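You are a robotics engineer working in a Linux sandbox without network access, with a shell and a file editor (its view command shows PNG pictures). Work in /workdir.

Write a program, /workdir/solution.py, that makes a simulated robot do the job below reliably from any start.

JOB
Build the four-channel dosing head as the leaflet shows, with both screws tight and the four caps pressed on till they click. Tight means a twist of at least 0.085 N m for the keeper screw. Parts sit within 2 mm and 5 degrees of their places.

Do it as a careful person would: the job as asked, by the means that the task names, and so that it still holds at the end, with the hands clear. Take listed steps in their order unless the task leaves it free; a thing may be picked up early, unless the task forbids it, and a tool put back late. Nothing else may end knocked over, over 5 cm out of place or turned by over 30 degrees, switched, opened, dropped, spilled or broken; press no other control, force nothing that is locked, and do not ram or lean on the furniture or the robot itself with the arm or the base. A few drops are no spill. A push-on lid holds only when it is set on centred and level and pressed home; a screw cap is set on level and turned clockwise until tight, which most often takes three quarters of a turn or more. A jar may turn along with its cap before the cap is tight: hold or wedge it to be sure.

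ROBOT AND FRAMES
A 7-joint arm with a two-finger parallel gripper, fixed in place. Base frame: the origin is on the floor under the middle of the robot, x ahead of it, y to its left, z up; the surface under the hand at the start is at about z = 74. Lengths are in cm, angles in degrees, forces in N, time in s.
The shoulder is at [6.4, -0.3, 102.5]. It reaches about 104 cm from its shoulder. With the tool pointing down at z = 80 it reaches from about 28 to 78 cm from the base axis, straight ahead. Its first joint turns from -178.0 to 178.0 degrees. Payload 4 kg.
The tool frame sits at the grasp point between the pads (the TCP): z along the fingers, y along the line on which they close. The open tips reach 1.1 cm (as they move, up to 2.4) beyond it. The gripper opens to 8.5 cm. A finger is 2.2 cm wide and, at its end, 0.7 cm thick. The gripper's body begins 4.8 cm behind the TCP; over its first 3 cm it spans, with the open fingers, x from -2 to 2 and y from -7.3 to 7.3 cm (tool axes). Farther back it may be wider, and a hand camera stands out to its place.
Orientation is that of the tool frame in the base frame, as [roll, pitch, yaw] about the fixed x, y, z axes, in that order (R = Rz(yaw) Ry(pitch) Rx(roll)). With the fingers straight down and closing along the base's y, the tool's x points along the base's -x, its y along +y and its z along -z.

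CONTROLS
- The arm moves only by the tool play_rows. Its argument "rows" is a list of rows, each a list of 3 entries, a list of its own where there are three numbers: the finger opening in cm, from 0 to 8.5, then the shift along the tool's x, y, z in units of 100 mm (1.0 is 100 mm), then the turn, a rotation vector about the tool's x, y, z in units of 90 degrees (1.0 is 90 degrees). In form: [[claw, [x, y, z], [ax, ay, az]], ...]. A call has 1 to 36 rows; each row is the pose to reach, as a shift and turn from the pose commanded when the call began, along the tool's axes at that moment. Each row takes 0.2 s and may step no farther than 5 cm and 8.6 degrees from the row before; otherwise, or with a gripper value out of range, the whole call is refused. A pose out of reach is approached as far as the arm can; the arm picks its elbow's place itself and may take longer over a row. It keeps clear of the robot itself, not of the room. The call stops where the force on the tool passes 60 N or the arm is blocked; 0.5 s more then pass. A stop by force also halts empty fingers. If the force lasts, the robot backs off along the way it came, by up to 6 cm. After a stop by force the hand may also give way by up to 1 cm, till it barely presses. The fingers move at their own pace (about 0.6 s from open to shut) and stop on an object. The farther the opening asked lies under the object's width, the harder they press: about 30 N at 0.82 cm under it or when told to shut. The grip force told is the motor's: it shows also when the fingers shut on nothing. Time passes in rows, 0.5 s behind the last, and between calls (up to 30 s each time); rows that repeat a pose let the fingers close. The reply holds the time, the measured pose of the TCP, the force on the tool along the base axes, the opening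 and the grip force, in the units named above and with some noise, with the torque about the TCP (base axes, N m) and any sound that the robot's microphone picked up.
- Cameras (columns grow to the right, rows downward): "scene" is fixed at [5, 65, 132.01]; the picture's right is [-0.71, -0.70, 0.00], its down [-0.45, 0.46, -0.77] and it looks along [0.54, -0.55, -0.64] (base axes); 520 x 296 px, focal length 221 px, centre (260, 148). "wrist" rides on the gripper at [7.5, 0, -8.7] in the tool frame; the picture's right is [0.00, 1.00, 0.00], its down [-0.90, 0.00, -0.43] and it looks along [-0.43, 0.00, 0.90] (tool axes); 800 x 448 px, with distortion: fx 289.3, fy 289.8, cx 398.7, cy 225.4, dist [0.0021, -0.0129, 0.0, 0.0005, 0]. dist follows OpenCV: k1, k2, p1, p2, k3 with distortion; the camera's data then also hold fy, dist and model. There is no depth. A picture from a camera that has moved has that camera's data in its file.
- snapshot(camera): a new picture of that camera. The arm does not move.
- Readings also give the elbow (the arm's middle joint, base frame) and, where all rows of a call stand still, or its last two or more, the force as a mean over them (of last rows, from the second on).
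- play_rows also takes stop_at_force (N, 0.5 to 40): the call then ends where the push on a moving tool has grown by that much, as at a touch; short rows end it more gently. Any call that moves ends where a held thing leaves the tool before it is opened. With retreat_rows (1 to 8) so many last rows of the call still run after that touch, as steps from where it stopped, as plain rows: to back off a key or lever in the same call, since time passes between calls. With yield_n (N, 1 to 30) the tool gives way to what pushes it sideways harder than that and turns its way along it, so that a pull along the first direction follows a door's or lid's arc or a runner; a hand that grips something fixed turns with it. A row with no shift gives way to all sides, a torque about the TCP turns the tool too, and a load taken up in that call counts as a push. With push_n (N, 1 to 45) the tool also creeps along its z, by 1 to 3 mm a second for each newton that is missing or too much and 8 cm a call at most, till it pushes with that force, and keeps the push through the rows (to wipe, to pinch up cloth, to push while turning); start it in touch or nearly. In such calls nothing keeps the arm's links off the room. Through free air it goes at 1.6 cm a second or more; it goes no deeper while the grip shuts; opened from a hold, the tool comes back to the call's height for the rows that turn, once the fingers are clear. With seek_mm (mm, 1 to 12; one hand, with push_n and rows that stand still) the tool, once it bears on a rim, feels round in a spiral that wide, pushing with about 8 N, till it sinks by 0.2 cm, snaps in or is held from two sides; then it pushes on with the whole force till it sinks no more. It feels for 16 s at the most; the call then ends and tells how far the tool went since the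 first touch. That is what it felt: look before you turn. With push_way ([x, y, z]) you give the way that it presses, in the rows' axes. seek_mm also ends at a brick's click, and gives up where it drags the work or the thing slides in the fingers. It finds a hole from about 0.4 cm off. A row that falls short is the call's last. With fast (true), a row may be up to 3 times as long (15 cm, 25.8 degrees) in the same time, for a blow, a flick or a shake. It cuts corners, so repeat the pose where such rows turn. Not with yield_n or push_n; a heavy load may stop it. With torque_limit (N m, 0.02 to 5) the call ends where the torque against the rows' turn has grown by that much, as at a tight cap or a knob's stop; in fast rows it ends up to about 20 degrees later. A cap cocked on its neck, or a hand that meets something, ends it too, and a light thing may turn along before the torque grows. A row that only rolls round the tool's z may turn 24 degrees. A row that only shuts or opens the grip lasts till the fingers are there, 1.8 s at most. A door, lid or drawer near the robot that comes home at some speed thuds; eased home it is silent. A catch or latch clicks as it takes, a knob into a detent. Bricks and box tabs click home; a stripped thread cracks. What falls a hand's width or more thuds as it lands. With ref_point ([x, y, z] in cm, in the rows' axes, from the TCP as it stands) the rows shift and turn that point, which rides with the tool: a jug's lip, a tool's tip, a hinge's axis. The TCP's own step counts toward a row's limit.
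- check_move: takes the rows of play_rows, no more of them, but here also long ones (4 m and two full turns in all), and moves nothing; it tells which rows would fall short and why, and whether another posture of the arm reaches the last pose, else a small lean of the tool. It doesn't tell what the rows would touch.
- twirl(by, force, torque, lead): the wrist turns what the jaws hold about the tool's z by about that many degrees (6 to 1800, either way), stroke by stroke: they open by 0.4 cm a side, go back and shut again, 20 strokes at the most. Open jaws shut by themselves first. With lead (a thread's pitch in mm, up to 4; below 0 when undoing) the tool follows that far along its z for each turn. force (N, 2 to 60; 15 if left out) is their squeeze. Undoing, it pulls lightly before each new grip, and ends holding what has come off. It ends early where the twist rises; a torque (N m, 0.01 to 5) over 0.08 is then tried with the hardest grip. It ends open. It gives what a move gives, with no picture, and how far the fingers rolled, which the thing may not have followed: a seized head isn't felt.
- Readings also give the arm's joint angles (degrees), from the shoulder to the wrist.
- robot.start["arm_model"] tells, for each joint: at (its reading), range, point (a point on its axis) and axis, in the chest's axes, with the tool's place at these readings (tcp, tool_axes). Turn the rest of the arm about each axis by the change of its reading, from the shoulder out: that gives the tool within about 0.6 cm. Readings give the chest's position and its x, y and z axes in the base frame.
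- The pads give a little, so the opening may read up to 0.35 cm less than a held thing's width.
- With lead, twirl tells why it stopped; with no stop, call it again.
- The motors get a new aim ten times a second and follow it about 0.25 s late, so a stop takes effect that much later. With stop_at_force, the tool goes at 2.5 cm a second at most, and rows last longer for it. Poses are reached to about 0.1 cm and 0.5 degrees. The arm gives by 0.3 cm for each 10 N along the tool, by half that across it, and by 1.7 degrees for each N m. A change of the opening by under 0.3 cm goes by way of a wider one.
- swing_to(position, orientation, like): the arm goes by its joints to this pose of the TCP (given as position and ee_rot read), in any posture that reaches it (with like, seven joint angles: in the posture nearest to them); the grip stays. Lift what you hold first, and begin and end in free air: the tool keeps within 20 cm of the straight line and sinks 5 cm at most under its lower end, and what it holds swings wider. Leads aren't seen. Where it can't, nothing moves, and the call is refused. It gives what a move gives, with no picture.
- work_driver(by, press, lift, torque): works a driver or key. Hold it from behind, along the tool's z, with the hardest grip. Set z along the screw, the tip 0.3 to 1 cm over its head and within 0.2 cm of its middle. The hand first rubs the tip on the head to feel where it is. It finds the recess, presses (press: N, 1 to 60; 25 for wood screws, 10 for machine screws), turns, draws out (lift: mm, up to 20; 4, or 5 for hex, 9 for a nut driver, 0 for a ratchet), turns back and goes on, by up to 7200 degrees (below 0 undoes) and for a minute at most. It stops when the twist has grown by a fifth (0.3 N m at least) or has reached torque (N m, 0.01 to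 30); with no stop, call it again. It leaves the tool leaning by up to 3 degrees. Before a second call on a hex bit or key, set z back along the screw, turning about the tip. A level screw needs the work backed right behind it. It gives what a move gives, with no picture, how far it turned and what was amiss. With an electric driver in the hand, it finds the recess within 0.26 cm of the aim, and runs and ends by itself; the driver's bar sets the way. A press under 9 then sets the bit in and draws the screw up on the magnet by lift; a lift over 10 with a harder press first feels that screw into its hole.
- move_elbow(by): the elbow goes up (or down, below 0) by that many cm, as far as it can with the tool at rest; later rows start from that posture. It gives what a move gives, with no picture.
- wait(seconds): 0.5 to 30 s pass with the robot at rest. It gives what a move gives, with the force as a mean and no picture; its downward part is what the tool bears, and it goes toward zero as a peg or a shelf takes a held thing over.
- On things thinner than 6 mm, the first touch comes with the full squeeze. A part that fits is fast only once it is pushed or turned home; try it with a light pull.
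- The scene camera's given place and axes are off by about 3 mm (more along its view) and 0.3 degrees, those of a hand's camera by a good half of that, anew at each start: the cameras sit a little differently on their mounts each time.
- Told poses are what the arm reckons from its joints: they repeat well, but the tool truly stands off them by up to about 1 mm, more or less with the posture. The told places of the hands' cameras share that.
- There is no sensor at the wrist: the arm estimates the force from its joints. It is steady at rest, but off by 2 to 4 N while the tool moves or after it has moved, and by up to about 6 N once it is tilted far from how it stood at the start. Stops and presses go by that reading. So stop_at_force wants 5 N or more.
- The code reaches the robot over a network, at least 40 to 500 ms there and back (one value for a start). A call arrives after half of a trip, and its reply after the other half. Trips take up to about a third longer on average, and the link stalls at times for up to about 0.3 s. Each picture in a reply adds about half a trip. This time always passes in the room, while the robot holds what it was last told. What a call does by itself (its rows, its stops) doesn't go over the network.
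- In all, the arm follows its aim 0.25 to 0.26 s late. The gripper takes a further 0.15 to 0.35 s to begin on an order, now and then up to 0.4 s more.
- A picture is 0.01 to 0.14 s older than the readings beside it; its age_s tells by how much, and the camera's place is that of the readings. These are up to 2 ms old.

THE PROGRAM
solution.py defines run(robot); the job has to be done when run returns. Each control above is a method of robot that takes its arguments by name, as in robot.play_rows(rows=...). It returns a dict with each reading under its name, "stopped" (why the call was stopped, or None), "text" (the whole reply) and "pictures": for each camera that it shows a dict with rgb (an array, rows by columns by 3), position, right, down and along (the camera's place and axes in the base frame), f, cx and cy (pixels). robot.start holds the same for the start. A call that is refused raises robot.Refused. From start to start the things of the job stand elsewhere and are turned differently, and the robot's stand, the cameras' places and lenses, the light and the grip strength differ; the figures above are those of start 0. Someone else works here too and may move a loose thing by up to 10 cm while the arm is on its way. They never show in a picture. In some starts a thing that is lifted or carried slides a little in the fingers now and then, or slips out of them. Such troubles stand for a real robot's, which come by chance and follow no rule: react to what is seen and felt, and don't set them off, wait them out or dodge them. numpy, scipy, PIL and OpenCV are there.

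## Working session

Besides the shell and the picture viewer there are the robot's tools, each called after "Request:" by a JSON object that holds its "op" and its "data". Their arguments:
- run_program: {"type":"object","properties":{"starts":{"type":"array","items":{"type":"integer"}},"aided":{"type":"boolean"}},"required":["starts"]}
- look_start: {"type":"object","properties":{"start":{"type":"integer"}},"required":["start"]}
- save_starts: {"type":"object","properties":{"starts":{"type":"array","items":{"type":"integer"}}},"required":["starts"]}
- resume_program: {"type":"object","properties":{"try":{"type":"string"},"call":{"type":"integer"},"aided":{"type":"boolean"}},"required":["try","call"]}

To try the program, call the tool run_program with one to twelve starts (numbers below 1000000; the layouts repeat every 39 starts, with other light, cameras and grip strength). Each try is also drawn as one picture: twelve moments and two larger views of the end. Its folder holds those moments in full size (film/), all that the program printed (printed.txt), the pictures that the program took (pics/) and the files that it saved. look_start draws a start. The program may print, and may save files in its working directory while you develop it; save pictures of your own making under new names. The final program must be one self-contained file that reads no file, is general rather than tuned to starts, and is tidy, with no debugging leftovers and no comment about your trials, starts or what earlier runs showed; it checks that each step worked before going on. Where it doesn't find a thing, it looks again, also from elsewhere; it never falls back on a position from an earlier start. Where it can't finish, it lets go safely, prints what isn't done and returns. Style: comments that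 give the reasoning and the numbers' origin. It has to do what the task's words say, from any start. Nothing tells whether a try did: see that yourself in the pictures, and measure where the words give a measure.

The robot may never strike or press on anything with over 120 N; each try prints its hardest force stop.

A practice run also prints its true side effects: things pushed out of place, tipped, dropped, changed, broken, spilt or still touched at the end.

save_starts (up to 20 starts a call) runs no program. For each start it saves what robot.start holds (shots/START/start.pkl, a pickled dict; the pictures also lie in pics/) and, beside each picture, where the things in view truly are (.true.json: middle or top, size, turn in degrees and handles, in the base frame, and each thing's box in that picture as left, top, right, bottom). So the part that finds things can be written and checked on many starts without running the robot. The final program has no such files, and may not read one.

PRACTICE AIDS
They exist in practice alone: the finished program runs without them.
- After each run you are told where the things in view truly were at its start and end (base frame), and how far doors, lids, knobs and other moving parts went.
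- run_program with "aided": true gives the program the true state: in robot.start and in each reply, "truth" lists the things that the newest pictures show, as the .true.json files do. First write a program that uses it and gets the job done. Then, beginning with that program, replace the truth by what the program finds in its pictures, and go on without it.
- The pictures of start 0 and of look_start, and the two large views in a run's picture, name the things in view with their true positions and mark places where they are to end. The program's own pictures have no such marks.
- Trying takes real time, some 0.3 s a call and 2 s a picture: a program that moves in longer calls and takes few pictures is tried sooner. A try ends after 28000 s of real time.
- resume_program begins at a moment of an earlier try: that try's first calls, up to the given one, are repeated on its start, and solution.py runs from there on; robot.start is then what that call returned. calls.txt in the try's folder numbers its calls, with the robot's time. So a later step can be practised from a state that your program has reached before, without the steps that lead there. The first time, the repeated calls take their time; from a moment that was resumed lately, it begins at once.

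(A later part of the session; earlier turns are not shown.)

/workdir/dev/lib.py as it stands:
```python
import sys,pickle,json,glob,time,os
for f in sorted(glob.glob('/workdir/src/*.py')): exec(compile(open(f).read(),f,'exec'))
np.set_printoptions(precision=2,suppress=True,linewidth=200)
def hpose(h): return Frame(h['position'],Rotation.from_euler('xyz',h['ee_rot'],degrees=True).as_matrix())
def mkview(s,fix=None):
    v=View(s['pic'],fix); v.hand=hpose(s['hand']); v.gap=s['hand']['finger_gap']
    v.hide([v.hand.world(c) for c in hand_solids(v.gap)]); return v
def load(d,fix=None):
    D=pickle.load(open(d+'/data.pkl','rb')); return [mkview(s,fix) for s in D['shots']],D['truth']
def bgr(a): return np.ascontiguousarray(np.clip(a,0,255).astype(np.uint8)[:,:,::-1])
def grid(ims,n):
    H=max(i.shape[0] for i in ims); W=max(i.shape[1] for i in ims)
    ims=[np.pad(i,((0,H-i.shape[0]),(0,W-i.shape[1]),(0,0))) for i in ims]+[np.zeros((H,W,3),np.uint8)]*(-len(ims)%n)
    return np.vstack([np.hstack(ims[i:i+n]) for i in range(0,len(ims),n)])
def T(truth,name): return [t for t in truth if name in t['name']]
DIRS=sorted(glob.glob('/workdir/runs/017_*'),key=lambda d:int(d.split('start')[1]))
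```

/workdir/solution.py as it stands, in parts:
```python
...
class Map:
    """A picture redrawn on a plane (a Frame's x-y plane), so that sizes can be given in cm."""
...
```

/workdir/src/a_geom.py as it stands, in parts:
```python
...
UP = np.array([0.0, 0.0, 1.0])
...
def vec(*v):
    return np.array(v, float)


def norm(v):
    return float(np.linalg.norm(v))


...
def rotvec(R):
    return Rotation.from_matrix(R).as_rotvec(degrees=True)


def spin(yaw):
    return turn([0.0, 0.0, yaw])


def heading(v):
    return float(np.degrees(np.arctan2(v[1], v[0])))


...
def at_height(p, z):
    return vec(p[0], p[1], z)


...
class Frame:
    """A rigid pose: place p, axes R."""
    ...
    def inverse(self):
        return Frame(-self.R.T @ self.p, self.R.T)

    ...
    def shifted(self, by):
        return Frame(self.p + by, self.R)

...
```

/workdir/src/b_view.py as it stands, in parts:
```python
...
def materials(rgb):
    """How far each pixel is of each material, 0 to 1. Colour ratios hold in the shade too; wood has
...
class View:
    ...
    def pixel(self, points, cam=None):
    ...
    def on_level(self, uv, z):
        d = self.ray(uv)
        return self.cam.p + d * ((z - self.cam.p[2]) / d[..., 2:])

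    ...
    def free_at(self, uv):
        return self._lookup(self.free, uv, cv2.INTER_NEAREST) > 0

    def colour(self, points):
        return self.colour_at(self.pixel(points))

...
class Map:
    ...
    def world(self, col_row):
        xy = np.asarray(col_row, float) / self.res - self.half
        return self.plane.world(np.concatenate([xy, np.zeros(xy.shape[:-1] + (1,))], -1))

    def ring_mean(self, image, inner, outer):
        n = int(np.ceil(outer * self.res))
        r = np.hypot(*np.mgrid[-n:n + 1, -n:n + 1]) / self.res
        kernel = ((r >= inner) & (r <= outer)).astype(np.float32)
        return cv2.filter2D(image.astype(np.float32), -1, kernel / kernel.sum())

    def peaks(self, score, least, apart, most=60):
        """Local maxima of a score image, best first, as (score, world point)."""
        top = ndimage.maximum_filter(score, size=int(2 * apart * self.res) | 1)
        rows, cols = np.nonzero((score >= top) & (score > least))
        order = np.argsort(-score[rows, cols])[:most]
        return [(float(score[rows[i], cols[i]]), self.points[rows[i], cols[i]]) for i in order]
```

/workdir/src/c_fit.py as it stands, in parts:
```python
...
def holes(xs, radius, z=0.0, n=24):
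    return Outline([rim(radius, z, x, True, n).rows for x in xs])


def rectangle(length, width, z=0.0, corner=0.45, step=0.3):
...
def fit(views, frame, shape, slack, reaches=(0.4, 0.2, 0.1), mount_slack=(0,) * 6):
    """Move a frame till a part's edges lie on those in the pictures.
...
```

```bash
cd /workdir; cat dev/arm0.py dev/st0.py; cat dev/e9.py; cat dev/e8.py; ls runs; ls shots | head -50; cat shots/0/pics/*wrist.true.json | head -c 3000
```

```text
import pickle
class Hand:
    def __init__(s,robot):
        s.robot=robot; s.reply=robot.start; s.claw=8.5
        s.shoulder=np.array(robot.start['arm_model']['point'][0])*[1,1,0]+robot.start['chest position']
    @property
    def pose(s): return Frame(s.reply['position'],Rotation.from_euler('xyz',s.reply['ee_rot'],degrees=True).as_matrix())
    def bearing(s,p): return heading(p-s.shoulder)
    def do(s,name,**kw):
        s.reply=getattr(s.robot,name)(**kw)
        pass
        for l in s.reply['text'].split('\n'):
            if not l.startswith(('time','position','ee_rot','ft_force','torque:','finger_gap','grip_force','joint','elbow','chest','truth','mean force')): print('   >',l[:400].replace("the commanded pose now lies on the row's line, as far along as the tool got",'').replace('the force on the tool changed by as much as was asked','FORCE'))
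        return s.reply
    def rows(s,poses,**kw):
        h=s.pose
        rows=[[s.claw,(h.local(q.p)/10).tolist(),(rotvec(h.R.T@q.R)/90).tolist()] for q in poses]
        return s.do('play_rows',rows=rows,**kw)
    def line(s,goal,step=2.0,hold=1,**kw):
        h=s.pose; w=rotvec(h.R.T@goal.R)
        n=int(max(1,np.ceil(norm(goal.p-h.p)/step),np.ceil(norm(w)/8)))
        return s.rows([Frame(h.p+(goal.p-h.p)*k/n,h.R@turn(w*k/n)) for k in range(1,n+1)]+[goal]*hold,**kw)
    def arc(s,goal):
        def co(q):
            yaw,lean=yaw_and_lean(q.R); b=s.bearing(q.p)
            return np.r_[norm((q.p-s.shoulder)[:2]),b,q.p[2],wrap(yaw-b),spin(-b)@lean]
        def po(c):
            return Frame(at_height(s.shoulder+c[0]*flat(c[1]),c[2]),turn(spin(c[1])@c[4:])@tool_down(c[1]+c[3]))
        while True:
            a,b=co(s.pose),co(goal); d=b-a
            n=int(np.ceil(max(norm([d[0],np.radians(d[1])*max(a[0],b[0]),d[2]])/4,(abs(d[1]+d[3])+norm(d[4:])+abs(d[1])*.5)/8,1)))
            m=min(n,20)
            s.rows([po(a+d*k/n) for k in range(1,m+1)]+([goal] if m==n else []))
            if m==n or s.reply['stopped']: return
    def travel(s,goal,z=98):
        h=s.pose
        if h.p[2]<z-1: s.line(Frame(at_height(h.p,z),h.R),4,0)
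        s.arc(Frame(at_height(goal.p,max(z,goal.p[2])),goal.R))
        if goal.p[2]<z: s.line(goal,3)
    def grip(s,claw,n=3):
        s.claw=claw; return s.rows([s.pose]*n)
    def st(s,tag=''):
        r=s.reply; print(tag,'t',r['time'],r['position'],r['ee_rot'],'F',r['ft_force'],'T',r['torque'],'gap',r['finger_gap'],r['grip_force'])
    def snap(s,name=None,cam='wrist'):
        r=s.robot.snapshot(camera=cam); r['hand']={k:v for k,v in s.reply.items() if k not in ('pictures','truth')}
        if name: pickle.dump(r,open(name+'.pkl','wb'))
        return r
CAM=vec(7.5,0,-8.7)
def cam_pose(eye,yaw,pitch=0):
    R=tool_down(yaw,pitch); return Frame(eye-R@CAM,R)
def settle(h,goal,tip=vec(0,0,0),n=3,tol=0.02):
    for i in range(n):
        e=goal.world(tip)-h.pose.world(tip)
        if norm(e)<tol: break
        h.line(goal,1,1)
    print('   settle',i,(goal.world(tip)-h.pose.world(tip)).round(3),rotvec(goal.R@h.pose.R.T).round(2))
def wv(h,name,fix): return View(h.snap(name)['pictures']['wrist'],fix)
def land(h,goal,tip=vec(0,0,0),n=4,tol=0.03):
    h.line(goal.shifted(UP*1),2,0); h.line(goal,.35,1); E=[]
    for i in range(n+1):
        e=goal.world(tip)-h.pose.world(tip); E.append(e.round(2).tolist())
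        if norm(e[:2])<tol or i==n: break
        q=h.pose.shifted(e)
        h.rows([q.shifted(UP*z) for z in (.7,.7,.45,.2,0,0)])
    print('   land',E,rotvec(goal.R@h.pose.R.T).round(2))
FIX=Frame([-0.0247,0.131,0.0],turn([0.0147,-0.0576,-0.0439])); S=Frame([44.976,30.800,83.23],spin(-45.04))
def tr(r,*names): print([(t['name'][:12],t['centre'],t['foot_top_z'],t['yaw'],t['tilt']) for t in r['truth'] if any(n in t['name'] for n in names)])
def begin(robot,claw):
    robot.start.setdefault('arm_model',{'point':[[6,0,0]]})
    if 'position' not in robot.start: robot.start.update(robot.wait(seconds=.5))
    h=Hand(robot); h.claw=claw; return h
def run(robot):
    h=begin(robot,3)
    for k,(p,t,sx) in enumerate((([65.5,18.6],yellowness,-1.5),([68.5,16.3],yellowness,1.5),([71.5,13.9],blueness,-4.5),([74.5,11.6],blueness,4.5))):
        R=tool_down(-38); p=vec(*p,80.8); h.claw=3
        h.travel(Frame(p+UP*6-R[:,0]*5,R),97); v=wv(h,'pl_look%d'%k,FIX)
        f,q=fit([v],Frame(p),lambda v,f:[(silhouette(v,f,[drum(.75,-1.2,0)],[drum(.36,0,2.0)]),t)],[.5,.5,0,0,0,0]); print(f.p,q)
        G=Frame(at_height(f.p,82.0),R); h.line(G.shifted(UP*3)); land(h,G,vec(0,0,2),2); h.st('pre'); part=h.pose.inverse()@f
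        h.grip(0); h.st('grip'); part.p[1]=0
        h.line(G.shifted(UP*6),1); r=h.snap('pl_heldw%d'%k)
        h.travel(Frame(vec(58,24,97),R),97); v=wv(h,'pl_held%d'%k,FIX)
        rr=.25 if t is yellowness else .37
        g,q=fit([v],h.pose@part,lambda v,f:[(silhouette(v,f,[drum(rr,-6.4,-1.2)],[drum(.8,-1.2,0)]),blue_level)],[0,0,0,1.5,1.5,0],(.3,.15,.1))
        print('tip',part.world([0,0,-6.4]),h.pose.local(g.world([0,0,-6.4])),q)
        goal=Frame(at_height(S.world([sx,0,0]),84.9+6.4+.3),spin(S.yaw+38))@part.inverse()
        h.travel(goal.shifted(UP*1.5),99); land(h,goal,part.world([0,0,-6.4]),3); h.st('over'); tr(h.snap('pl_over%d'%k),'plunger')
        h.line(h.pose.shifted(-UP*1.2),.1,0,stop_at_force=6); h.st('mid')
        if h.reply['stopped']: 
            h.rows([h.pose]*3,push_n=6,seek_mm=3); h.st('seek')
        h.line(Frame(at_height(h.pose.p,86.8),h.pose.R),.25,0,stop_at_force=8); h.st('in')
        h.grip(2.6); h.line(h.pose.shifted(UP*5)); tr(h.snap('pl_done%d'%k),'plunger')
    h.claw=4.5; p=vec(32.7,21.7,76.2); R=tool_down(-27)
    h.travel(Frame(p+UP*9-R[:,0]*5,R),97); v=wv(h,'bar_look',FIX)
    BAR=holes(CH,.4)+holes([-8.8,8.8],.5)
    f,q=fit([v],Frame(p,spin(-27)),lambda v,f:[(silhouette(v,f,[block(20,2.4,-1,0,.3)]),lambda c:-c[...,0])],[.5,.5,0,0,0,3]); print(f.p,f.yaw,q)
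    G=Frame(at_height(f.p,77.6),tool_down(f.yaw)); h.line(G.shifted(UP*3)); land(h,G,vec(0,0,2),2); h.st('pre'); part=h.pose.inverse()@f
    h.grip(0); h.st('grip'); part=Frame([part.p[0],0,part.p[2]],FLIP)
    h.line(G.shifted(UP*6),1); h.snap('bar_held')
    goal=Frame(at_height(S.p,89.6+1+.3),S.R)@part.inverse()
    h.travel(goal.shifted(UP*1.5),97); land(h,goal,part.p,3); h.st('over'); tr(h.snap('bar_over'),'bar')
    h.line(h.pose.shifted(-UP*1.0),.1,0,stop_at_force=6); h.st('mid')
    h.line(Frame(at_height(h.pose.p,88),h.pose.R),.12,0,stop_at_force=8); h.st('in'); tr(h.snap('bar_in'),'bar','plunger')
    h.grip(3.6); h.line(h.pose.shifted(UP*5)); tr(h.snap('bar_done'),'bar','plunger')
    for k,(p,sx) in enumerate((([63.7,28.9],-4.5),([43.4,13.7],-1.5))):
        R=tool_down(-45); p=vec(*p,75.5); h.claw=3
        h.travel(Frame(p+UP*6-R[:,0]*5,R),97); v=wv(h,'cap_look%d'%k,FIX)
        f,q=fit([v],Frame(p),lambda v,f:[(silhouette(v,f,[drum(.8,-1.5,0)]),dark)],[.5,.5,0,0,0,0]); print(f.p,q)
        G=Frame(at_height(f.p,76.7),R); h.line(G.shifted(UP*3)); land(h,G,vec(0,0,2),2); h.st('pre'); part=h.pose.inverse()@f
        h.grip(0); h.st('grip'); part.p[1]=0
        h.line(G.shifted(UP*6),1); h.snap('cap_held%d'%k)
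        goal=Frame(at_height(S.world([sx,0,0]),88.1+1.5+.3),spin(S.yaw+45))@part.inverse()
        h.travel(goal.shifted(UP*1.5),97); land(h,goal,part.p,3); h.st('over'); tr(h.snap('cap_over%d'%k),'cap')
        h.line(h.pose.shifted(-UP*1.8),.08,0,stop_at_force=6); h.st('touch'); tr(h.snap('cap_touch%d'%k),'cap')
        if k==0:
            h.line(h.pose.shifted(-UP*1.8),.08,0,stop_at_force=25); h.st('press'); tr(h.snap('cap_press%d'%k),'cap')
        h.grip(2.6); h.line(h.pose.shifted(UP*3)); tr(h.snap('cap_done%d'%k),'cap')
        if k==1:
            h.grip(0); h.line(h.pose.shifted(-UP*3),.1,0,stop_at_force=6); h.st('ftouch')
            h.line(h.pose.shifted(-UP*1.8),.08,0,stop_at_force=25); h.st('press')
            h.line(h.pose.shifted(UP*3)); tr(h.snap('cap_press%d'%k),'cap')
def run(robot):
    h=begin(robot,4)
    p=vec(61.45,11.3,85.1); R=tool_down(42)
    h.travel(Frame(p+UP*7-R[:,0]*5,R),95); v=wv(h,'drv_look',FIX)
    HD=block(6,1.8,-2.2,0,.3,.3)
    f,q=fit([v],Frame(p,spin(42)),lambda v,f:[(silhouette(v,f,[HD]),greenness)],[.5,.5,0,0,0,3]); print(f.p,f.yaw,q)
    G=Frame(at_height(f.p,85.3),tool_down(f.yaw)); h.line(G.shifted(UP*3.5)); land(h,G,vec(0,0,1.5)); h.st('pre')
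    h.grip(0); h.st('grip')
    h.line(G.shifted(UP*5),1); h.line(G.shifted(UP*5-G.R[:,0]*1.2),1); h.st('up'); v=wv(h,'drv_held',FIX)
    tip=vec(0,0,85.3-74.35)
    T=h.pose@Frame(tip,FLIP)
    f,q=fit([v],T,lambda v,f:[(silhouette(v,f,[drum(.23,0,6)],[block(6,1.8,8.55,10.7)]),dark)],[.3,.3,0,0,0,0],(.3,.15,.1)); tip=h.pose.local(f.p); print('tip',tip,q)
    for k,sx in enumerate((6.9,-6.9)):
        R=tool_down(S.yaw+90)
        goal=Frame(at_height(S.world([sx,0,0]),85.25+.5)-R@tip,R)
        h.travel(goal.shifted(UP*2),103); land(h,goal,tip,3); h.st('over'); tr(h.snap('drv_over%d'%k),'keeper screw','driver')
        for j in range(5):
            r=h.do('work_driver',by=7200,press=10,lift=5,torque=0.15); h.st('worked'); print(r['stopped'],r['joint angles'],h.pose.world(tip))
            tr(h.snap('drv_done%d_%d'%(k,j)),'keeper screw','plate')
            if r['stopped']: break
002_start1
004_start0
005_start0
006_start0
007_start0
007_start23
008_start0
009_start0
010_start0
011_start0
012_start0
013_start0
014_start0
015_start0
016_start0
016_start1
016_start2
016_start3
016_start4
016_start5
017_start1
017_start11
017_start14
017_start17
017_start2
017_start20
017_start23
017_start28
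017_start3
017_start33
017_start5
017_start9
0
1
10
11
12
13
14
15
16
17
18
19
2
20
21
22
23
24
25
26
27
28
29
3
30
31
32
33
34
35
36
37
38
4
5
6
7
8
9
{"time_s": 0.0, "things": [{"name": "wide syringe barrel", "centre": [44.5, 50.9, 78.2], "size": [1.9, 1.8, 7.7], "yaw": -50.0, "tilt": 0, "foot_top_z": [74.4, 82.1], "box": [521, 241, 538, 260]}, {"name": "wide plunger", "centre": [71.5, 13.9, 78.6], "size": [1.5, 1.5, 8.4], "yaw": -38.0, "tilt": 0, "foot_top_z": [74.4, 82.8], "box": [310, 356, 320, 381]}, {"name": "narrow syringe barrel", "centre": [39.6, 56.7, 78.2], "size": [1.9, 1.8, 7.7], "yaw": -50.0, "tilt": 0, "foot_top_z": [74.4, 82.1], "box": [564, 213, 586, 231]}, {"name": "narrow plunger", "centre": [65.5, 18.6, 78.6], "size": [1.5, 1.5, 8.4], "yaw": -38.0, "tilt": 0, "foot_top_z": [74.4, 82.8], "box": [331, 335, 340, 358]}, {"name": "narrow syringe barrel", "centre": [42.0, 53.8, 78.2], "size": [1.9, 1.8, 7.7], "yaw": -50.0, "tilt": 0, "foot_top_z": [74.4, 82.1], "box": [543, 228, 562, 246]}, {"name": "narrow plunger", "centre": [68.5, 16.3, 78.6], "size": [1.5, 1.5, 8.4], "yaw": -38.0, "tilt": 0, "foot_top_z": [74.4, 82.8], "box": [320, 346, 330, 369]}, {"name": "wide syringe barrel", "centre": [46.9, 48.0, 78.2], "size": [1.9, 1.8, 7.7], "yaw": -50.0, "tilt": 0, "foot_top_z": [74.4, 82.1], "box": [500, 255, 515, 268]}, {"name": "wide plunger", "centre": [74.5, 11.6, 78.6], "size": [1.5, 1.5, 8.4], "yaw": -38.0, "tilt": 0, "foot_top_z": [74.4, 82.8], "box": [300, 366, 311, 391]}, {"name": "keeper plate", "centre": [22.4, 40.4, 74.3], "size": [15.8, 3.0, 0.6], "yaw": -44.0, "tilt": 0, "foot_top_z": [74.0, 74.6], "box": [422, 40, 520, 142]}, {"name": "drive bar", "centre": [32.7, 21.7, 75.7], "size": [20.0, 2.4, 1.0], "yaw": -27.0, "tilt": 0, "foot_top_z": [75.2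, 76.2], "box": [312, 103, 376, 224]}, {"name": "retaining cap", "centre": [55.6, -1.2, 74.7], "size": [1.6, 1.6, 1.5], "yaw": -174.0, "tilt": 0, "foot_top_z": [74.0, 75.5], "box": [227, 279, 239, 291]}, {"name": "retaining cap", "centre": [52.3, 5.4, 74.7], "size": [1.6, 1.6, 1.5], "yaw": 97.0, "tilt": 0, "foot_top_z": [74.0, 75.5], "box": [258, 265, 271, 276]}, {"name": "retaining cap", "centre": [63.7, 28.9, 74.7], "size": [1.6, 1.6, 1.5], "yaw": 117.0, "tilt": 0, "foot_top_z": [74.0, 75.5], "box": [386, 312, 395, 323]}, {"name": "retaining cap", "centre": [43.4, 13.7, 74.7], "size": [1.6, 1.6, 1.5], "yaw": 46.0, "tilt": 0, "foot_top_z": [74.0, 75.5], "box": [295, 222, 308, 233]}, {"name": "keeper screw", "centre": [50.7, 42.1, 75.0], "size": [1.0, 1.0, 2.1], "yaw": 21.0, "tilt": 0, "foot_top_z": [74.0, 76.1], "box": [459, 260, 466, 270]}, {"name": "head stand", "centre": [44.9, 30.8, 81.8], "size": [21.0, 11.0, 15.6], "yaw": -45.0, "tilt": 0, "foot_top_z": [74.0, 89.6], "box": [337, 172, 467, 327]}]}
```

View /workdir/start0/pics/000_scene.png

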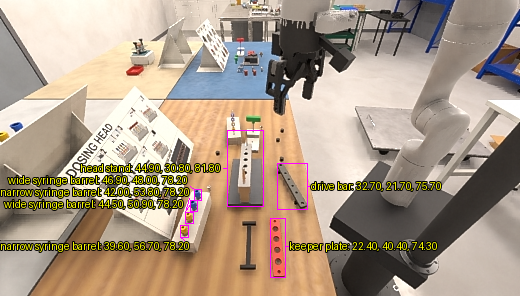

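```bash
cd /workdir; cat > dev/t3.py <<'E'
from lib import *
V,tr=load(DIRS[0])
cv2.imwrite('v/a.png',grid([bgr(V[i].rgb) for i in (0,3,4,7,10,13)],2))
for t in tr: print(t['name'],t['centre'],t['yaw'],t['tilt'],t['foot_top_z'])
E
cd dev; python t3.py 2>&1 | head -40; sed -i "s#'v/a.png'#'/workdir/v/a.png'#" t3.py; python t3.py >/dev/null
```

```text
wide syringe barrel [31.1, 69.1, 78.2] -55.0 0 [74.4, 82.1]
wide plunger [65.0, 31.1, 78.6] -44.0 0 [74.4, 82.8]
narrow syringe barrel [26.7, 75.3, 78.2] -55.0 0 [74.4, 82.1]
narrow plunger [59.5, 36.4, 78.6] -44.0 0 [74.4, 82.8]
narrow syringe barrel [28.9, 72.2, 78.2] -55.0 0 [74.4, 82.1]
narrow plunger [62.3, 33.8, 78.6] -44.0 0 [74.4, 82.8]
wide syringe barrel [33.2, 66.0, 78.2] -55.0 0 [74.4, 82.1]
wide plunger [67.8, 28.5, 78.6] -44.0 0 [74.4, 82.8]
keeper plate [17.7, 54.4, 74.6] -151.0 2 [74.0, 75.2]
drive bar [27.8, 33.9, 75.7] -65.0 0 [75.2, 76.2]
retaining cap [46.9, 12.3, 74.7] -111.0 0 [74.0, 75.5]
retaining cap [44.8, 51.0, 74.7] -33.0 0 [74.0, 75.5]
retaining cap [39.9, 22.4, 74.7] 46.0 0 [74.0, 75.5]
retaining cap [51.9, 40.2, 74.7] 178.0 0 [74.0, 75.5]
keeper screw [51.5, 54.7, 75.0] -37.0 0 [74.0, 76.1]
keeper screw [40.7, 54.9, 75.0] 89.0 0 [74.0, 76.1]
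head stand [37.8, 44.9, 81.8] -45.0 0 [74.0, 89.6]
plate rest [20.9, 59.8, 74.6] -45.0 0 [74.0, 75.2]
green hex driver [51.2, 25.8, 79.7] 45.0 1 [74.3, 85.1]
screw holder [48.5, 28.8, 75.7] -45.0 0 [74.0, 77.4]
plate rest [27.8, 33.9, 74.6] -65.0 0 [74.0, 75.2]
```

View /workdir/v/a.png

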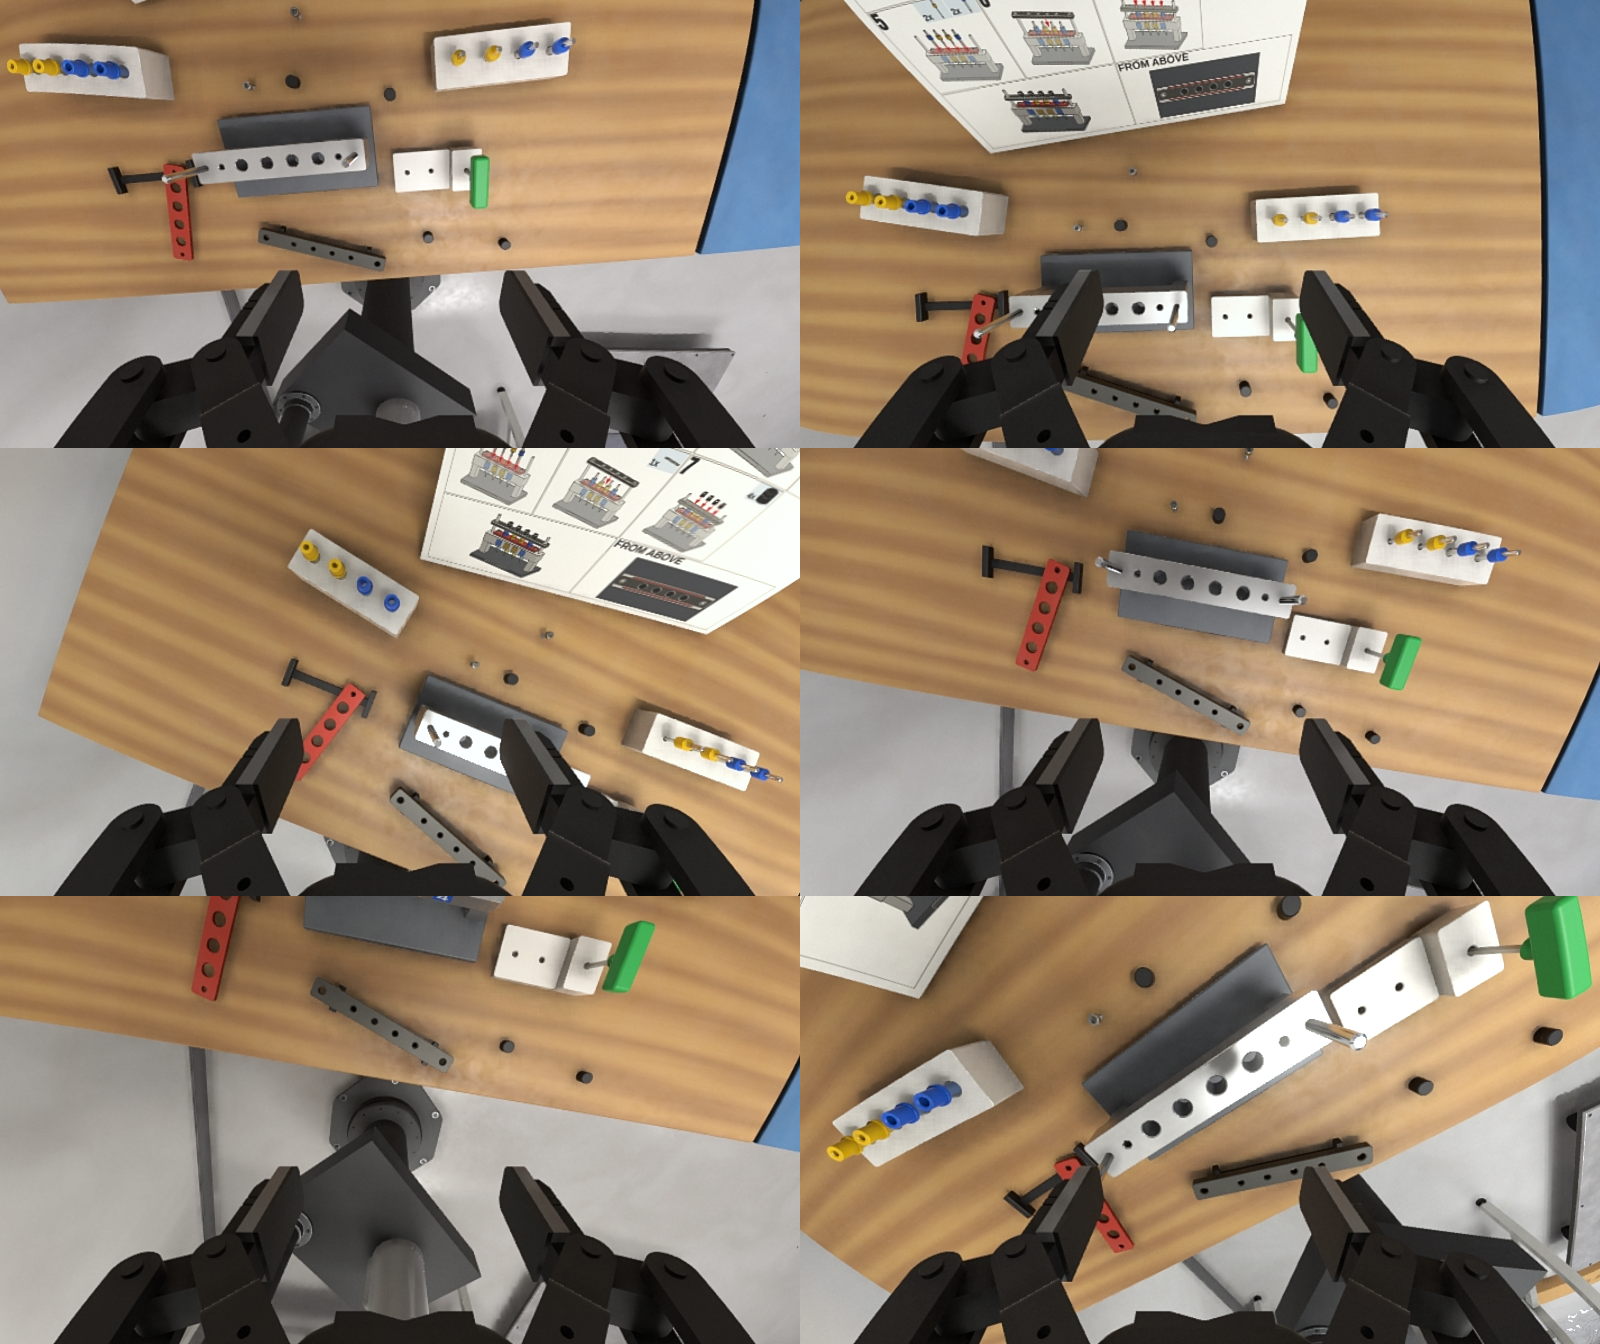

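```bash
cd /workdir; cat runs/013_start0/printed.txt | cut -c1-420 | tail -40; echo ------; cat runs/014_start0/printed.txt | cut -c1-420 | tail -40; cat dev/e7.py
```

```text
[61.50369637 11.32362704 85.1       ] 41.66946549781917 0.863013698630137
   land [[0.0, 0.01, -0.03]] [-0.3  -0.27 -0.33]
pre t 310.1 [61.51, 11.31, 85.33] [-179.6, 0.0, 42.0] F [0.0, 0.0, 2.1] T [0.23, 0.08, 0.22] gap 4.04 0.1
grip t 311.8 [61.52, 11.31, 85.35] [-179.5, 0.0, 42.0] F [0.0, 0.3, 2.1] T [0.26, 0.0, 0.2] gap 1.8 30.2
up t 313.7 [61.48, 11.35, 90.25] [179.9, -0.1, 41.5] F [-0.5, -0.5, 0.7] T [-0.07, -0.23, 0.23] gap 1.8 30.1
[('green hex dr', [61.4, 11.3, 84.6], [79.2, 90.0], 42.0, 2)]
   land [[0.07, -0.02, -0.06], [-0.02, 0.06, 0.06]] [ 0.21 -0.21  0.26]
over t 323.2 [49.91, 25.9, 96.64] [-180.0, 0.3, 44.7] F [-0.5, -0.3, 0.3] T [0.0, 0.04, 0.19] gap 1.8 29.5
[('keeper screw', [49.8, 25.9, 84.2], [83.1, 85.2], 35.0, 0), ('keeper screw', [40.0, 35.7, 84.2], [83.1, 85.2], -40.0, 0), ('green hex dr', [49.8, 25.8, 91.0], [85.6, 96.4], 45.0, 1)]
   > turned: 0.0
   > stopped: the bit has found no recess
worked t 386.6 [50.13, 25.66, 96.12] [-178.6, -0.8, 159.9] F [-0.5, -1.2, 1.2] T [0.23, -0.21, 0.19] gap 1.8 29.5
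['mean force', 'joint angles', 'elbow', 'chest position', 'chest axes', 'turned', 'truth', 'pictures'] the bit has found no recess [-3.1, 52.6, -74.7, 76.6, 49.4, 87.9, 93.0]
[('keeper screw', [49.8, 25.9, 84.1], [83.1, 85.2], -110.0, 0), ('keeper screw', [40.0, 35.7, 84.2], [83.1, 85.2], -40.0, 0), ('green hex dr', [50.1, 25.6, 90.5], [85.0, 95.9], 160.0, 3), ('head stand', [44.9, 30.8, 81.8], [74.0, 89.6], -45.0, 0)]
   land [[-0.07, 0.05, -0.04], [0.03, -0.02, 0.02]] [0.14 0.28 0.26]
over t 397.7 [40.02, 35.73, 96.68] [179.7, -0.1, 44.7] F [0.2, 1.8, -1.4] T [-0.23, -0.03, 0.31] gap 1.8 29.8
[('keeper screw', [49.8, 25.9, 84.1], [83.1, 85.2], -110.0, 0), ('keeper screw', [40.0, 35.7, 84.2], [83.1, 85.2], -40.0, 0)]
   > turned: 381.0
worked t 466.4 [39.86, 35.68, 96.45] [-179.7, 0.0, -146.6] F [-2.2, -0.3, 0.1] T [-0.1, -0.39, 0.16] gap 1.8 29.6
 None [72.1, 32.4, 42.0, 84.9, -22.0, 71.2, -174.0]
[('keeper screw', [49.8, 25.9, 84.1], [83.1, 85.2], -110.0, 0), ('keeper screw', [40.0, 35.7, 84.0], [82.9, 85.0], 40.0, 0)]
   > turned: 907.0
worked t 515.6 [39.9, 35.7, 96.16] [-179.8, -0.4, -134.8] F [1.4, -1.0, 0.0] T [0.07, 0.12, 0.16] gap 1.8 30.0
 None [56.5, 29.3, 16.0, 84.1, -8.1, 68.1, -174.2]
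[('keeper screw', [49.8, 25.9, 84.1], [83.1, 85.2], -110.0, 0), ('keeper screw', [40.0, 35.7, 83.7], [82.7, 84.8], -126.0, 0)]
   > turned: 769.0
   > stopped: the twist has grown
worked t 566.8 [39.99, 35.69, 95.13] [-179.8, -0.2, -17.6] F [0.4, -0.5, 1.1] T [0.04, -0.16, 0.3] gap 1.8 29.8
 the twist has grown [25.5, 33.7, -34.4, 84.5, 20.0, 67.7, -80.6]
[('keeper screw', [49.8, 25.9, 84.1], [83.1, 85.2], -110.0, 0), ('keeper screw', [40.0, 35.7, 83.5], [82.5, 84.6], -162.0, 0), ('green hex dr', [39.9, 35.7, 89.5], [84.1, 94.9], -18.0, 1), ('head stand', [44.9, 30.8, 81.8], [74.0, 89.6], -45.0, 0)]
------
[61.5059796  11.29531664 85.1       ] 41.579901984458516 0.8827586206896552
   land [[0.06, -0.0, -0.0], [-0.07, 0.03, 0.01], [-0.03, -0.02, -0.03], [0.04, -0.05, 0.04], [-0.01, 0.02, 0.02]] [ 0.16  0.27 -0.32]
pre t 317.8 [61.51, 11.28, 85.28] [179.7, -0.1, 41.9] F [-0.3, 0.4, 0.5] T [-0.14, -0.09, 0.42] gap 4.04 0.1
grip t 319.4 [61.51, 11.27, 85.28] [179.7, -0.1, 41.9] F [-0.7, 0.4, 0.7] T [-0.28, -0.08, 0.47] gap 1.8 29.9
up t 322.8 [60.6, 10.64, 90.36] [179.6, 0.3, 41.4] F [-0.9, -0.7, 0.7] T [0.1, -0.2, 0.02] gap 1.8 29.7
tip [ 0.19587454 -0.05614479 10.95      ] 1.0
   land [[-0.02, -0.02, 0.0], [-0.02, 0.01, 0.02]] [ 0.28 -0.   -0.04]
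over t 332.3 [49.77, 25.78, 96.68] [179.8, 0.2, 45.0] F [-1.0, -0.3, 0.0] T [-0.04, -0.24, 0.31] gap 1.8 30.1
[('keeper screw', [49.8, 25.9, 84.2], [83.1, 85.2], 35.0, 0), ('keeper screw', [40.0, 35.7, 84.2], [83.1, 85.2], -40.0, 0), ('green hex dr', [49.7, 25.7, 91.1], [85.7, 96.5], 45.0, 1)]
   > turned: 281.0
worked t 411.7 [49.82, 25.84, 96.17] [179.8, -0.6, -162.2] F [1.2, 0.0, 0.1] T [-0.06, 0.01, 0.38] gap 1.8 29.3
None [53.2, 34.6, 39.5, 80.9, -22.3, 72.9, -174.2] [49.52981274 25.72800818 85.22252229]
[('keeper plate', [44.8, 30.8, 83.8], [83.5, 84.1], -45.0, 0), ('keeper screw', [49.8, 25.9, 84.0], [83.0, 85.1], -78.0, 0), ('keeper screw', [40.0, 35.7, 84.2], [83.1, 85.2], -40.0, 0)]
   > turned: 776.0
worked t 467.1 [49.62, 25.87, 96.15] [-179.9, 0.3, -153.4] F [-2.1, 0.0, -0.7] T [-0.04, -0.31, 0.27] gap 1.8 29.8
None [43.8, 31.1, 21.6, 81.9, -11.7, 68.9, -174.2] [49.52982166 25.74067754 85.19923918]
[('keeper plate', [44.8, 30.8, 83.8], [83.5, 84.1], -45.0, 0), ('keeper screw', [49.8, 25.9, 83.8], [82.7, 84.8], 134.0, 0), ('keeper screw', [40.0, 35.7, 84.2], [83.1, 85.2], -40.0, 0)]
   > turned: 820.0
   > stopped: the twist has grown
worked t 516.7 [49.8, 25.9, 95.14] [-179.9, 0.4, -71.1] F [0.2, -0.9, 0.7] T [0.08, -0.15, 0.11] gap 1.8 30.1
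the twist has grown [15.4, 33.9, -25.0, 81.1, 14.3, 68.0, -113.1] [49.90988274 25.81138977 84.18901406]
[('keeper plate', [44.9, 30.8, 84.0], [83.4, 84.6], -44.0, 2), ('keeper screw', [49.8, 25.9, 83.6], [82.5, 84.6], 25.0, 0), ('plate rest', [32.7, 21.7, 74.6], [74.0, 75.2], -27.0, 0), ('plate rest', [27.9, 45.6, 74.6], [74.0, 75.2], -45.0, 0)]
   land [[-0.03, -0.03, -0.07], [-0.01, -0.03, -0.0]] [-0.21  0.07  0.36]
over t 527.9 [40.0, 35.49, 96.7] [-179.9, -0.2, 44.6] F [-0.7, -1.1, 0.9] T [0.0, -0.31, 0.48] gap 1.8 29.6
[('keeper screw', [49.8, 25.9, 83.6], [82.5, 84.6], 25.0, 0), ('keeper screw', [40.0, 35.7, 84.2], [83.1, 85.2], -40.0, 0)]
   > turned: 449.0
worked t 596.0 [40.02, 35.68, 96.08] [-179.9, 0.3, -141.6] F [-1.4, 0.7, 0.4] T [-0.08, -0.31, 0.1] gap 1.8 29.7
None [66.6, 30.8, 32.6, 85.2, -17.0, 68.7, -173.2] [39.95817329 35.53496935 85.12923918]
[('keeper plate', [45.0, 30.8, 83.9], [83.4, 84.5], -45.0, 2), ('keeper screw', [49.8, 25.9, 83.6], [82.5, 84.6], 27.0, 0), ('keeper screw', [40.0, 35.7, 84.0], [82.9, 85.0], 74.0, 0)]
   > turned: 549.0
   > stopped: the twist has grown
worked t 635.8 [40.06, 35.62, 95.42] [-180.0, 0.5, -89.9] F [1.4, 0.4, 0.2] T [0.03, 0.21, 0.15] gap 1.8 30.0
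the twist has grown [38.7, 29.7, -11.5, 84.9, 5.9, 65.6, -140.9] [40.11631979 35.51978662 84.46870764]
[('keeper plate', [45.0, 30.8, 83.9], [83.4, 84.3], -45.0, 2), ('keeper screw', [49.8, 25.9, 83.6], [82.5, 84.6], 33.0, 0), ('keeper screw', [40.0, 35.7, 83.8], [82.8, 84.9], -118.0, 0), ('plate rest', [27.9, 45.6, 74.6], [74.0, 75.2], -45.0, 0), ('plate rest', [32.7, 21.7, 74.6], [74.0, 75.2], -27.0, 0)]
def run(robot):
    h=begin(robot,4)
    p=vec(61.45,11.3,85.1); R=tool_down(42)
    h.travel(Frame(p+UP*7-R[:,0]*5,R),95); v=wv(h,'drv_look',FIX)
    HD=block(6,1.8,-2.2,0,.3,.3)
    f,q=fit([v],Frame(p,spin(42)),lambda v,f:[(silhouette(v,f,[HD]),greenness)],[.5,.5,0,0,0,3]); print(f.p,f.yaw,q)
    G=Frame(at_height(f.p,85.3),tool_down(f.yaw)); h.line(G.shifted(UP*3.5)); land(h,G,vec(0,0,1.5)); h.st('pre')
    h.grip(0); h.st('grip')
    h.line(G.shifted(UP*5),1); h.st('up'); tr(h.snap('drv_held'),'driver')
    tip=vec(0,0,85.3-74.35)
    for k,sx in enumerate((6.9,-6.9)):
        R=tool_down(S.yaw+90)
        goal=Frame(at_height(S.world([sx,0,0]),85.25+.5)-R@tip,R)
        h.travel(goal.shifted(UP*2),103); land(h,goal,tip,1); h.st('over'); tr(h.snap('drv_over%d'%k),'keeper screw','driver')
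        for j in range(3):
            r=h.do('work_driver',by=7200 if k else 720,press=10,lift=5,torque=0.15); h.st('worked'); print([x for x in r.keys() if x not in ('stopped','text','time','position','ee_rot','ft_force','torque','finger_gap','grip_force')] if j+k==0 else '',r['stopped'],r['joint angles'])
            tr(h.snap('drv_done%d_%d'%(k,j)),'keeper screw','driver','stand')
            if not k or r['stopped']: break
```

```bash
cd /workdir; cat > src/e_stand.py <<'E'


# ---------------------------------------------------------------- the stand
# Sizes are in cm, measured on the parts. The stand's frame lies in the middle of its beam's top face, x along it.
BEAM_HEIGHT = 9.2                      # over the bench
CHANNELS = (-4.5, -1.5, 1.5, 4.5)
SCREW_HOLES = (-6.9, 6.9)
RODS = (-8.8, 8.8)
ROD_TOP = 6.4
NOMINAL_BENCH = 74.0                   # from the brief; the touch on the beam replaces it


def spot_stand(view):
    """Find the stand in one picture by its row of four dark holes in a bright beam. Returns (score, frame) or None."""
    level = NOMINAL_BENCH + BEAM_HEIGHT
    top = Map(view, Frame(view.on_level(view.centre - [0, 55], level)), 45, 45, 7)
    inner, outer = top.ring_mean(top.grey, 0, 0.5), top.ring_mean(top.grey, 0.9, 1.35)
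    spread = np.sqrt(np.maximum(top.ring_mean(top.grey ** 2, 0.9, 1.35) - outer ** 2, 0))
    darkness = (outer - inner - spread) / (outer + 10) * (top.ring_mean(top.seen, 0, 1.4) > 0.99)
    spots = [p for _, p in top.peaks(darkness, 0.12, 1.0)]
    found = []
    for a, b in itertools.combinations(spots, 2):
        if abs(norm(a - b) - 9) < 0.35 and all(min(norm(p - a - (b - a) * f) for p in spots) < 0.3 for f in (1 / 3, 2 / 3)):
            frame = Frame((a + b) / 2, spin(heading(b - a)))
            margins = view.colour(frame.world([[x, y, 0] for x in range(-8, 9) for y in (-1.25, 1.25)]))
            found.append((np.percentile(margins.min(1), 20), frame))
    return max((f for f in found if f[0] > 60), key=lambda f: f[0], default=None)


def bare_stand_shape(view, frame):
    return [(rectangle(20, 3.6), bright), (holes(CHANNELS, 0.7), bright)]
E
cat > dev/t3.py <<'E'
from lib import *
C=pickle.load(open('/workdir/v/cal.pkl','rb'))
out={}
for d in DIRS:
    V,tr=load(d); t=time.time()
    f=max([s for s in map(spot_stand,V[:2]) if s],key=lambda s:s[0])[1]
    f,a=fit(V[:1],f,bare_stand_shape,[.5,.5,0,0,0,2])
    g,a2=fit(V,f,bare_stand_shape,[1,1,1,0,0,2],(.45,.2,.12),[.2]*6)
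    fix=V[0].told.inverse()@V[0].cam
    out[d]=(fix.p,fix.R,g.p,g.R)
    k=[k for k in C if k.endswith(d.split('/')[-1])][0]
    print(d[-8:],round(a,2),round(a2,2),(g.p-[*T(tr,'head stand')[0]['centre'][:2],83.2]),round(g.yaw,1),fix.p,rotvec(fix.R),C[k][0],round(time.time()-t,1))
pickle.dump(out,open('/workdir/v/cal2.pkl','wb'))
E
cd dev; python t3.py
```

```text
7_start1 0.93 0.88 [-0.09  0.08 -0.03] -45.0 [-0.1  -0.   -0.33] [ 0.09  0.11 -0.08] [-0.1   0.1  -0.52] 1.1
7_start2 0.95 0.93 [-0.02 -0.05 -0.05] -90.0 [-0.07  0.02  0.12] [-0.02 -0.02  0.18] [-0.07  0.1  -0.01] 1.0
7_start3 1.0 0.93 [-0.09  0.03  0.04] -90.0 [ 0.04  0.01 -0.13] [-0.15  0.02 -0.05] [ 0.04  0.05 -0.17] 1.0
7_start5 0.91 0.89 [ 0.05  0.08 -0.07] -44.9 [-0.02  0.36 -0.16] [0.04 0.11 0.01] [-0.02  0.4  -0.25] 1.0
7_start9 0.96 0.92 [-0.05  0.06 -0.07] -44.9 [-0.04  0.08 -0.  ] [ 0.05  0.04 -0.05] [-0.06  0.08  0.01] 1.0
_start11 0.96 0.93 [-0.12 -0.09 -0.02] -44.9 [-0.03  0.01  0.02] [0.09 0.03 0.09] [-0.02  0.07 -0.05] 1.0
_start14 0.92 0.91 [-0.13 -0.02 -0.08] -90.1 [-0.15  0.07  0.05] [-0.    0.05 -0.14] [-0.15  0.04  0.07] 1.0
_start17 0.84 0.93 [ 0.05 -0.06 -0.18] -45.0 [ 0.06 -0.15 -0.42] [-0.04  0.09  0.22] [ 0.07 -0.1  -0.51] 1.0
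_start20 0.99 0.9 [ 0.14 -0.   -0.09] 89.9 [0.07 0.12 0.16] [-0.19 -0.11  0.12] [ 0.07  0.24 -0.04] 1.0
_start23 0.97 0.92 [-0.1  -0.01 -0.09] -90.1 [-0.08  0.09  0.25] [ 0.15  0.26 -0.13] [-0.08  0.15  0.19] 0.9
_start28 1.0 0.94 [0.01 0.1  0.02] -89.9 [0.14 0.08 0.01] [-0.07 -0.06 -0.1 ] [ 0.14  0.14 -0.06] 0.9
_start33 1.0 0.92 [-0.09 -0.1  -0.  ] -90.0 [-0.02  0.28  0.18] [-0.16  0.    0.  ] [-0.01  0.33  0.1 ] 0.9
```

```bash
cd /workdir; cat > src/f_chart.py <<'E'


# ---------------------------------------------------------------- the survey of the bench
class Chart:
    """What many pictures agree on, in a grid of cells over the bench.

    A point of a part shows that part's material in every picture; a point in the air shows wood in some."""
    RES = 4                                   # cells a cm
    CORNER = vec(-48, -26)                    # in the bench frame, which lies under the stand's
    LEVELS = np.arange(0.25, 11.5, 0.5)       # up to the driver's handle, the highest loose thing

    def __init__(self, views, bench):
        self.bench = bench
        cols, rows = np.meshgrid(np.arange(96 * self.RES + 1), np.arange(66 * self.RES + 1))
        self.points = self.world(cols, rows)
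        shape = (len(self.LEVELS),) + rows.shape
        names = list(materials(views[0].rgb[:1]))
        votes, weight = np.zeros(shape + (len(names),), np.float32), np.full(shape, 1e-3, np.float32)
        self.air = np.zeros(shape, np.float32)
        for view in views:
            shares = np.dstack(list(materials(view.rgb).values())).astype(np.float32)
            for k, z in enumerate(self.LEVELS):
                points = self.points + UP * z
                uv = view.pixel(points)
                rays = points - view.cam.p
                # Steep views count most: in them one thing seldom hides another.
                steep = (view.free_at(uv) * (rays[..., 2] ** 2 / (rays ** 2).sum(-1)) ** 2).astype(np.float32)
                seen = view.lookup(shares, uv, cv2.INTER_LINEAR)
                votes[k] += seen * steep[..., None]
                weight[k] += steep
                self.air[k] = np.maximum(self.air[k], seen[..., 0] * (steep > 0.1))
        self.votes = {name: votes[..., i] / weight * (weight > 0.5) for i, name in enumerate(names)}
        self.weight = weight

    def world(self, col, row, z=0.0):
        x, y = np.asarray(col) / self.RES + self.CORNER[0], np.asarray(row) / self.RES + self.CORNER[1]
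        return self.bench.world(np.stack([x, y, np.broadcast_to(z, x.shape)], -1))
E
sed -i 's/_lookup/lookup/g' src/b_view.py
cat > dev/t4.py <<'E'
from lib import *
C=pickle.load(open('/workdir/v/cal2.pkl','rb'))
def chart(d):
    c=C[d]; V,tr=load(d,Frame(c[0],c[1])); S=Frame(at_height(c[2],83.2),c[3])
    if S.R[:,1]@S.p<0: S=Frame(S.p,S.R@spin(180))
    return Chart(V,S.shifted(-UP*9.2)),V,tr,S
if __name__=='__main__':
    ims=[]
    for d in (DIRS[0],DIRS[9]):
        t=time.time(); ch,V,tr,S=chart(d); print(time.time()-t)
        v=ch.votes
        ims.append(bgr(255*np.dstack([v['red'].max(0)+v['yellow'].max(0),v['green'].max(0)+v['yellow'].max(0),v['blue'].max(0)]))[::-1])
        ims.append(bgr(255*np.dstack([v['black'][2],v['steel'][3],ch.air[2]]))[::-1])
        h=np.cumprod(ch.air<.5,0).sum(0)
        ims.append(cv2.applyColorMap((h*11).astype(np.uint8),cv2.COLORMAP_TURBO)[::-1])
        ims.append(bgr(40*np.dstack([ch.weight[2]]*3))[::-1])
    cv2.imwrite('/workdir/v/a.png',cv2.resize(grid(ims,2),None,fx=2,fy=2,interpolation=cv2.INTER_NEAREST)[:, :])
E
cd dev; python t4.py
```

```text
4.505399942398071
4.165256977081299
```

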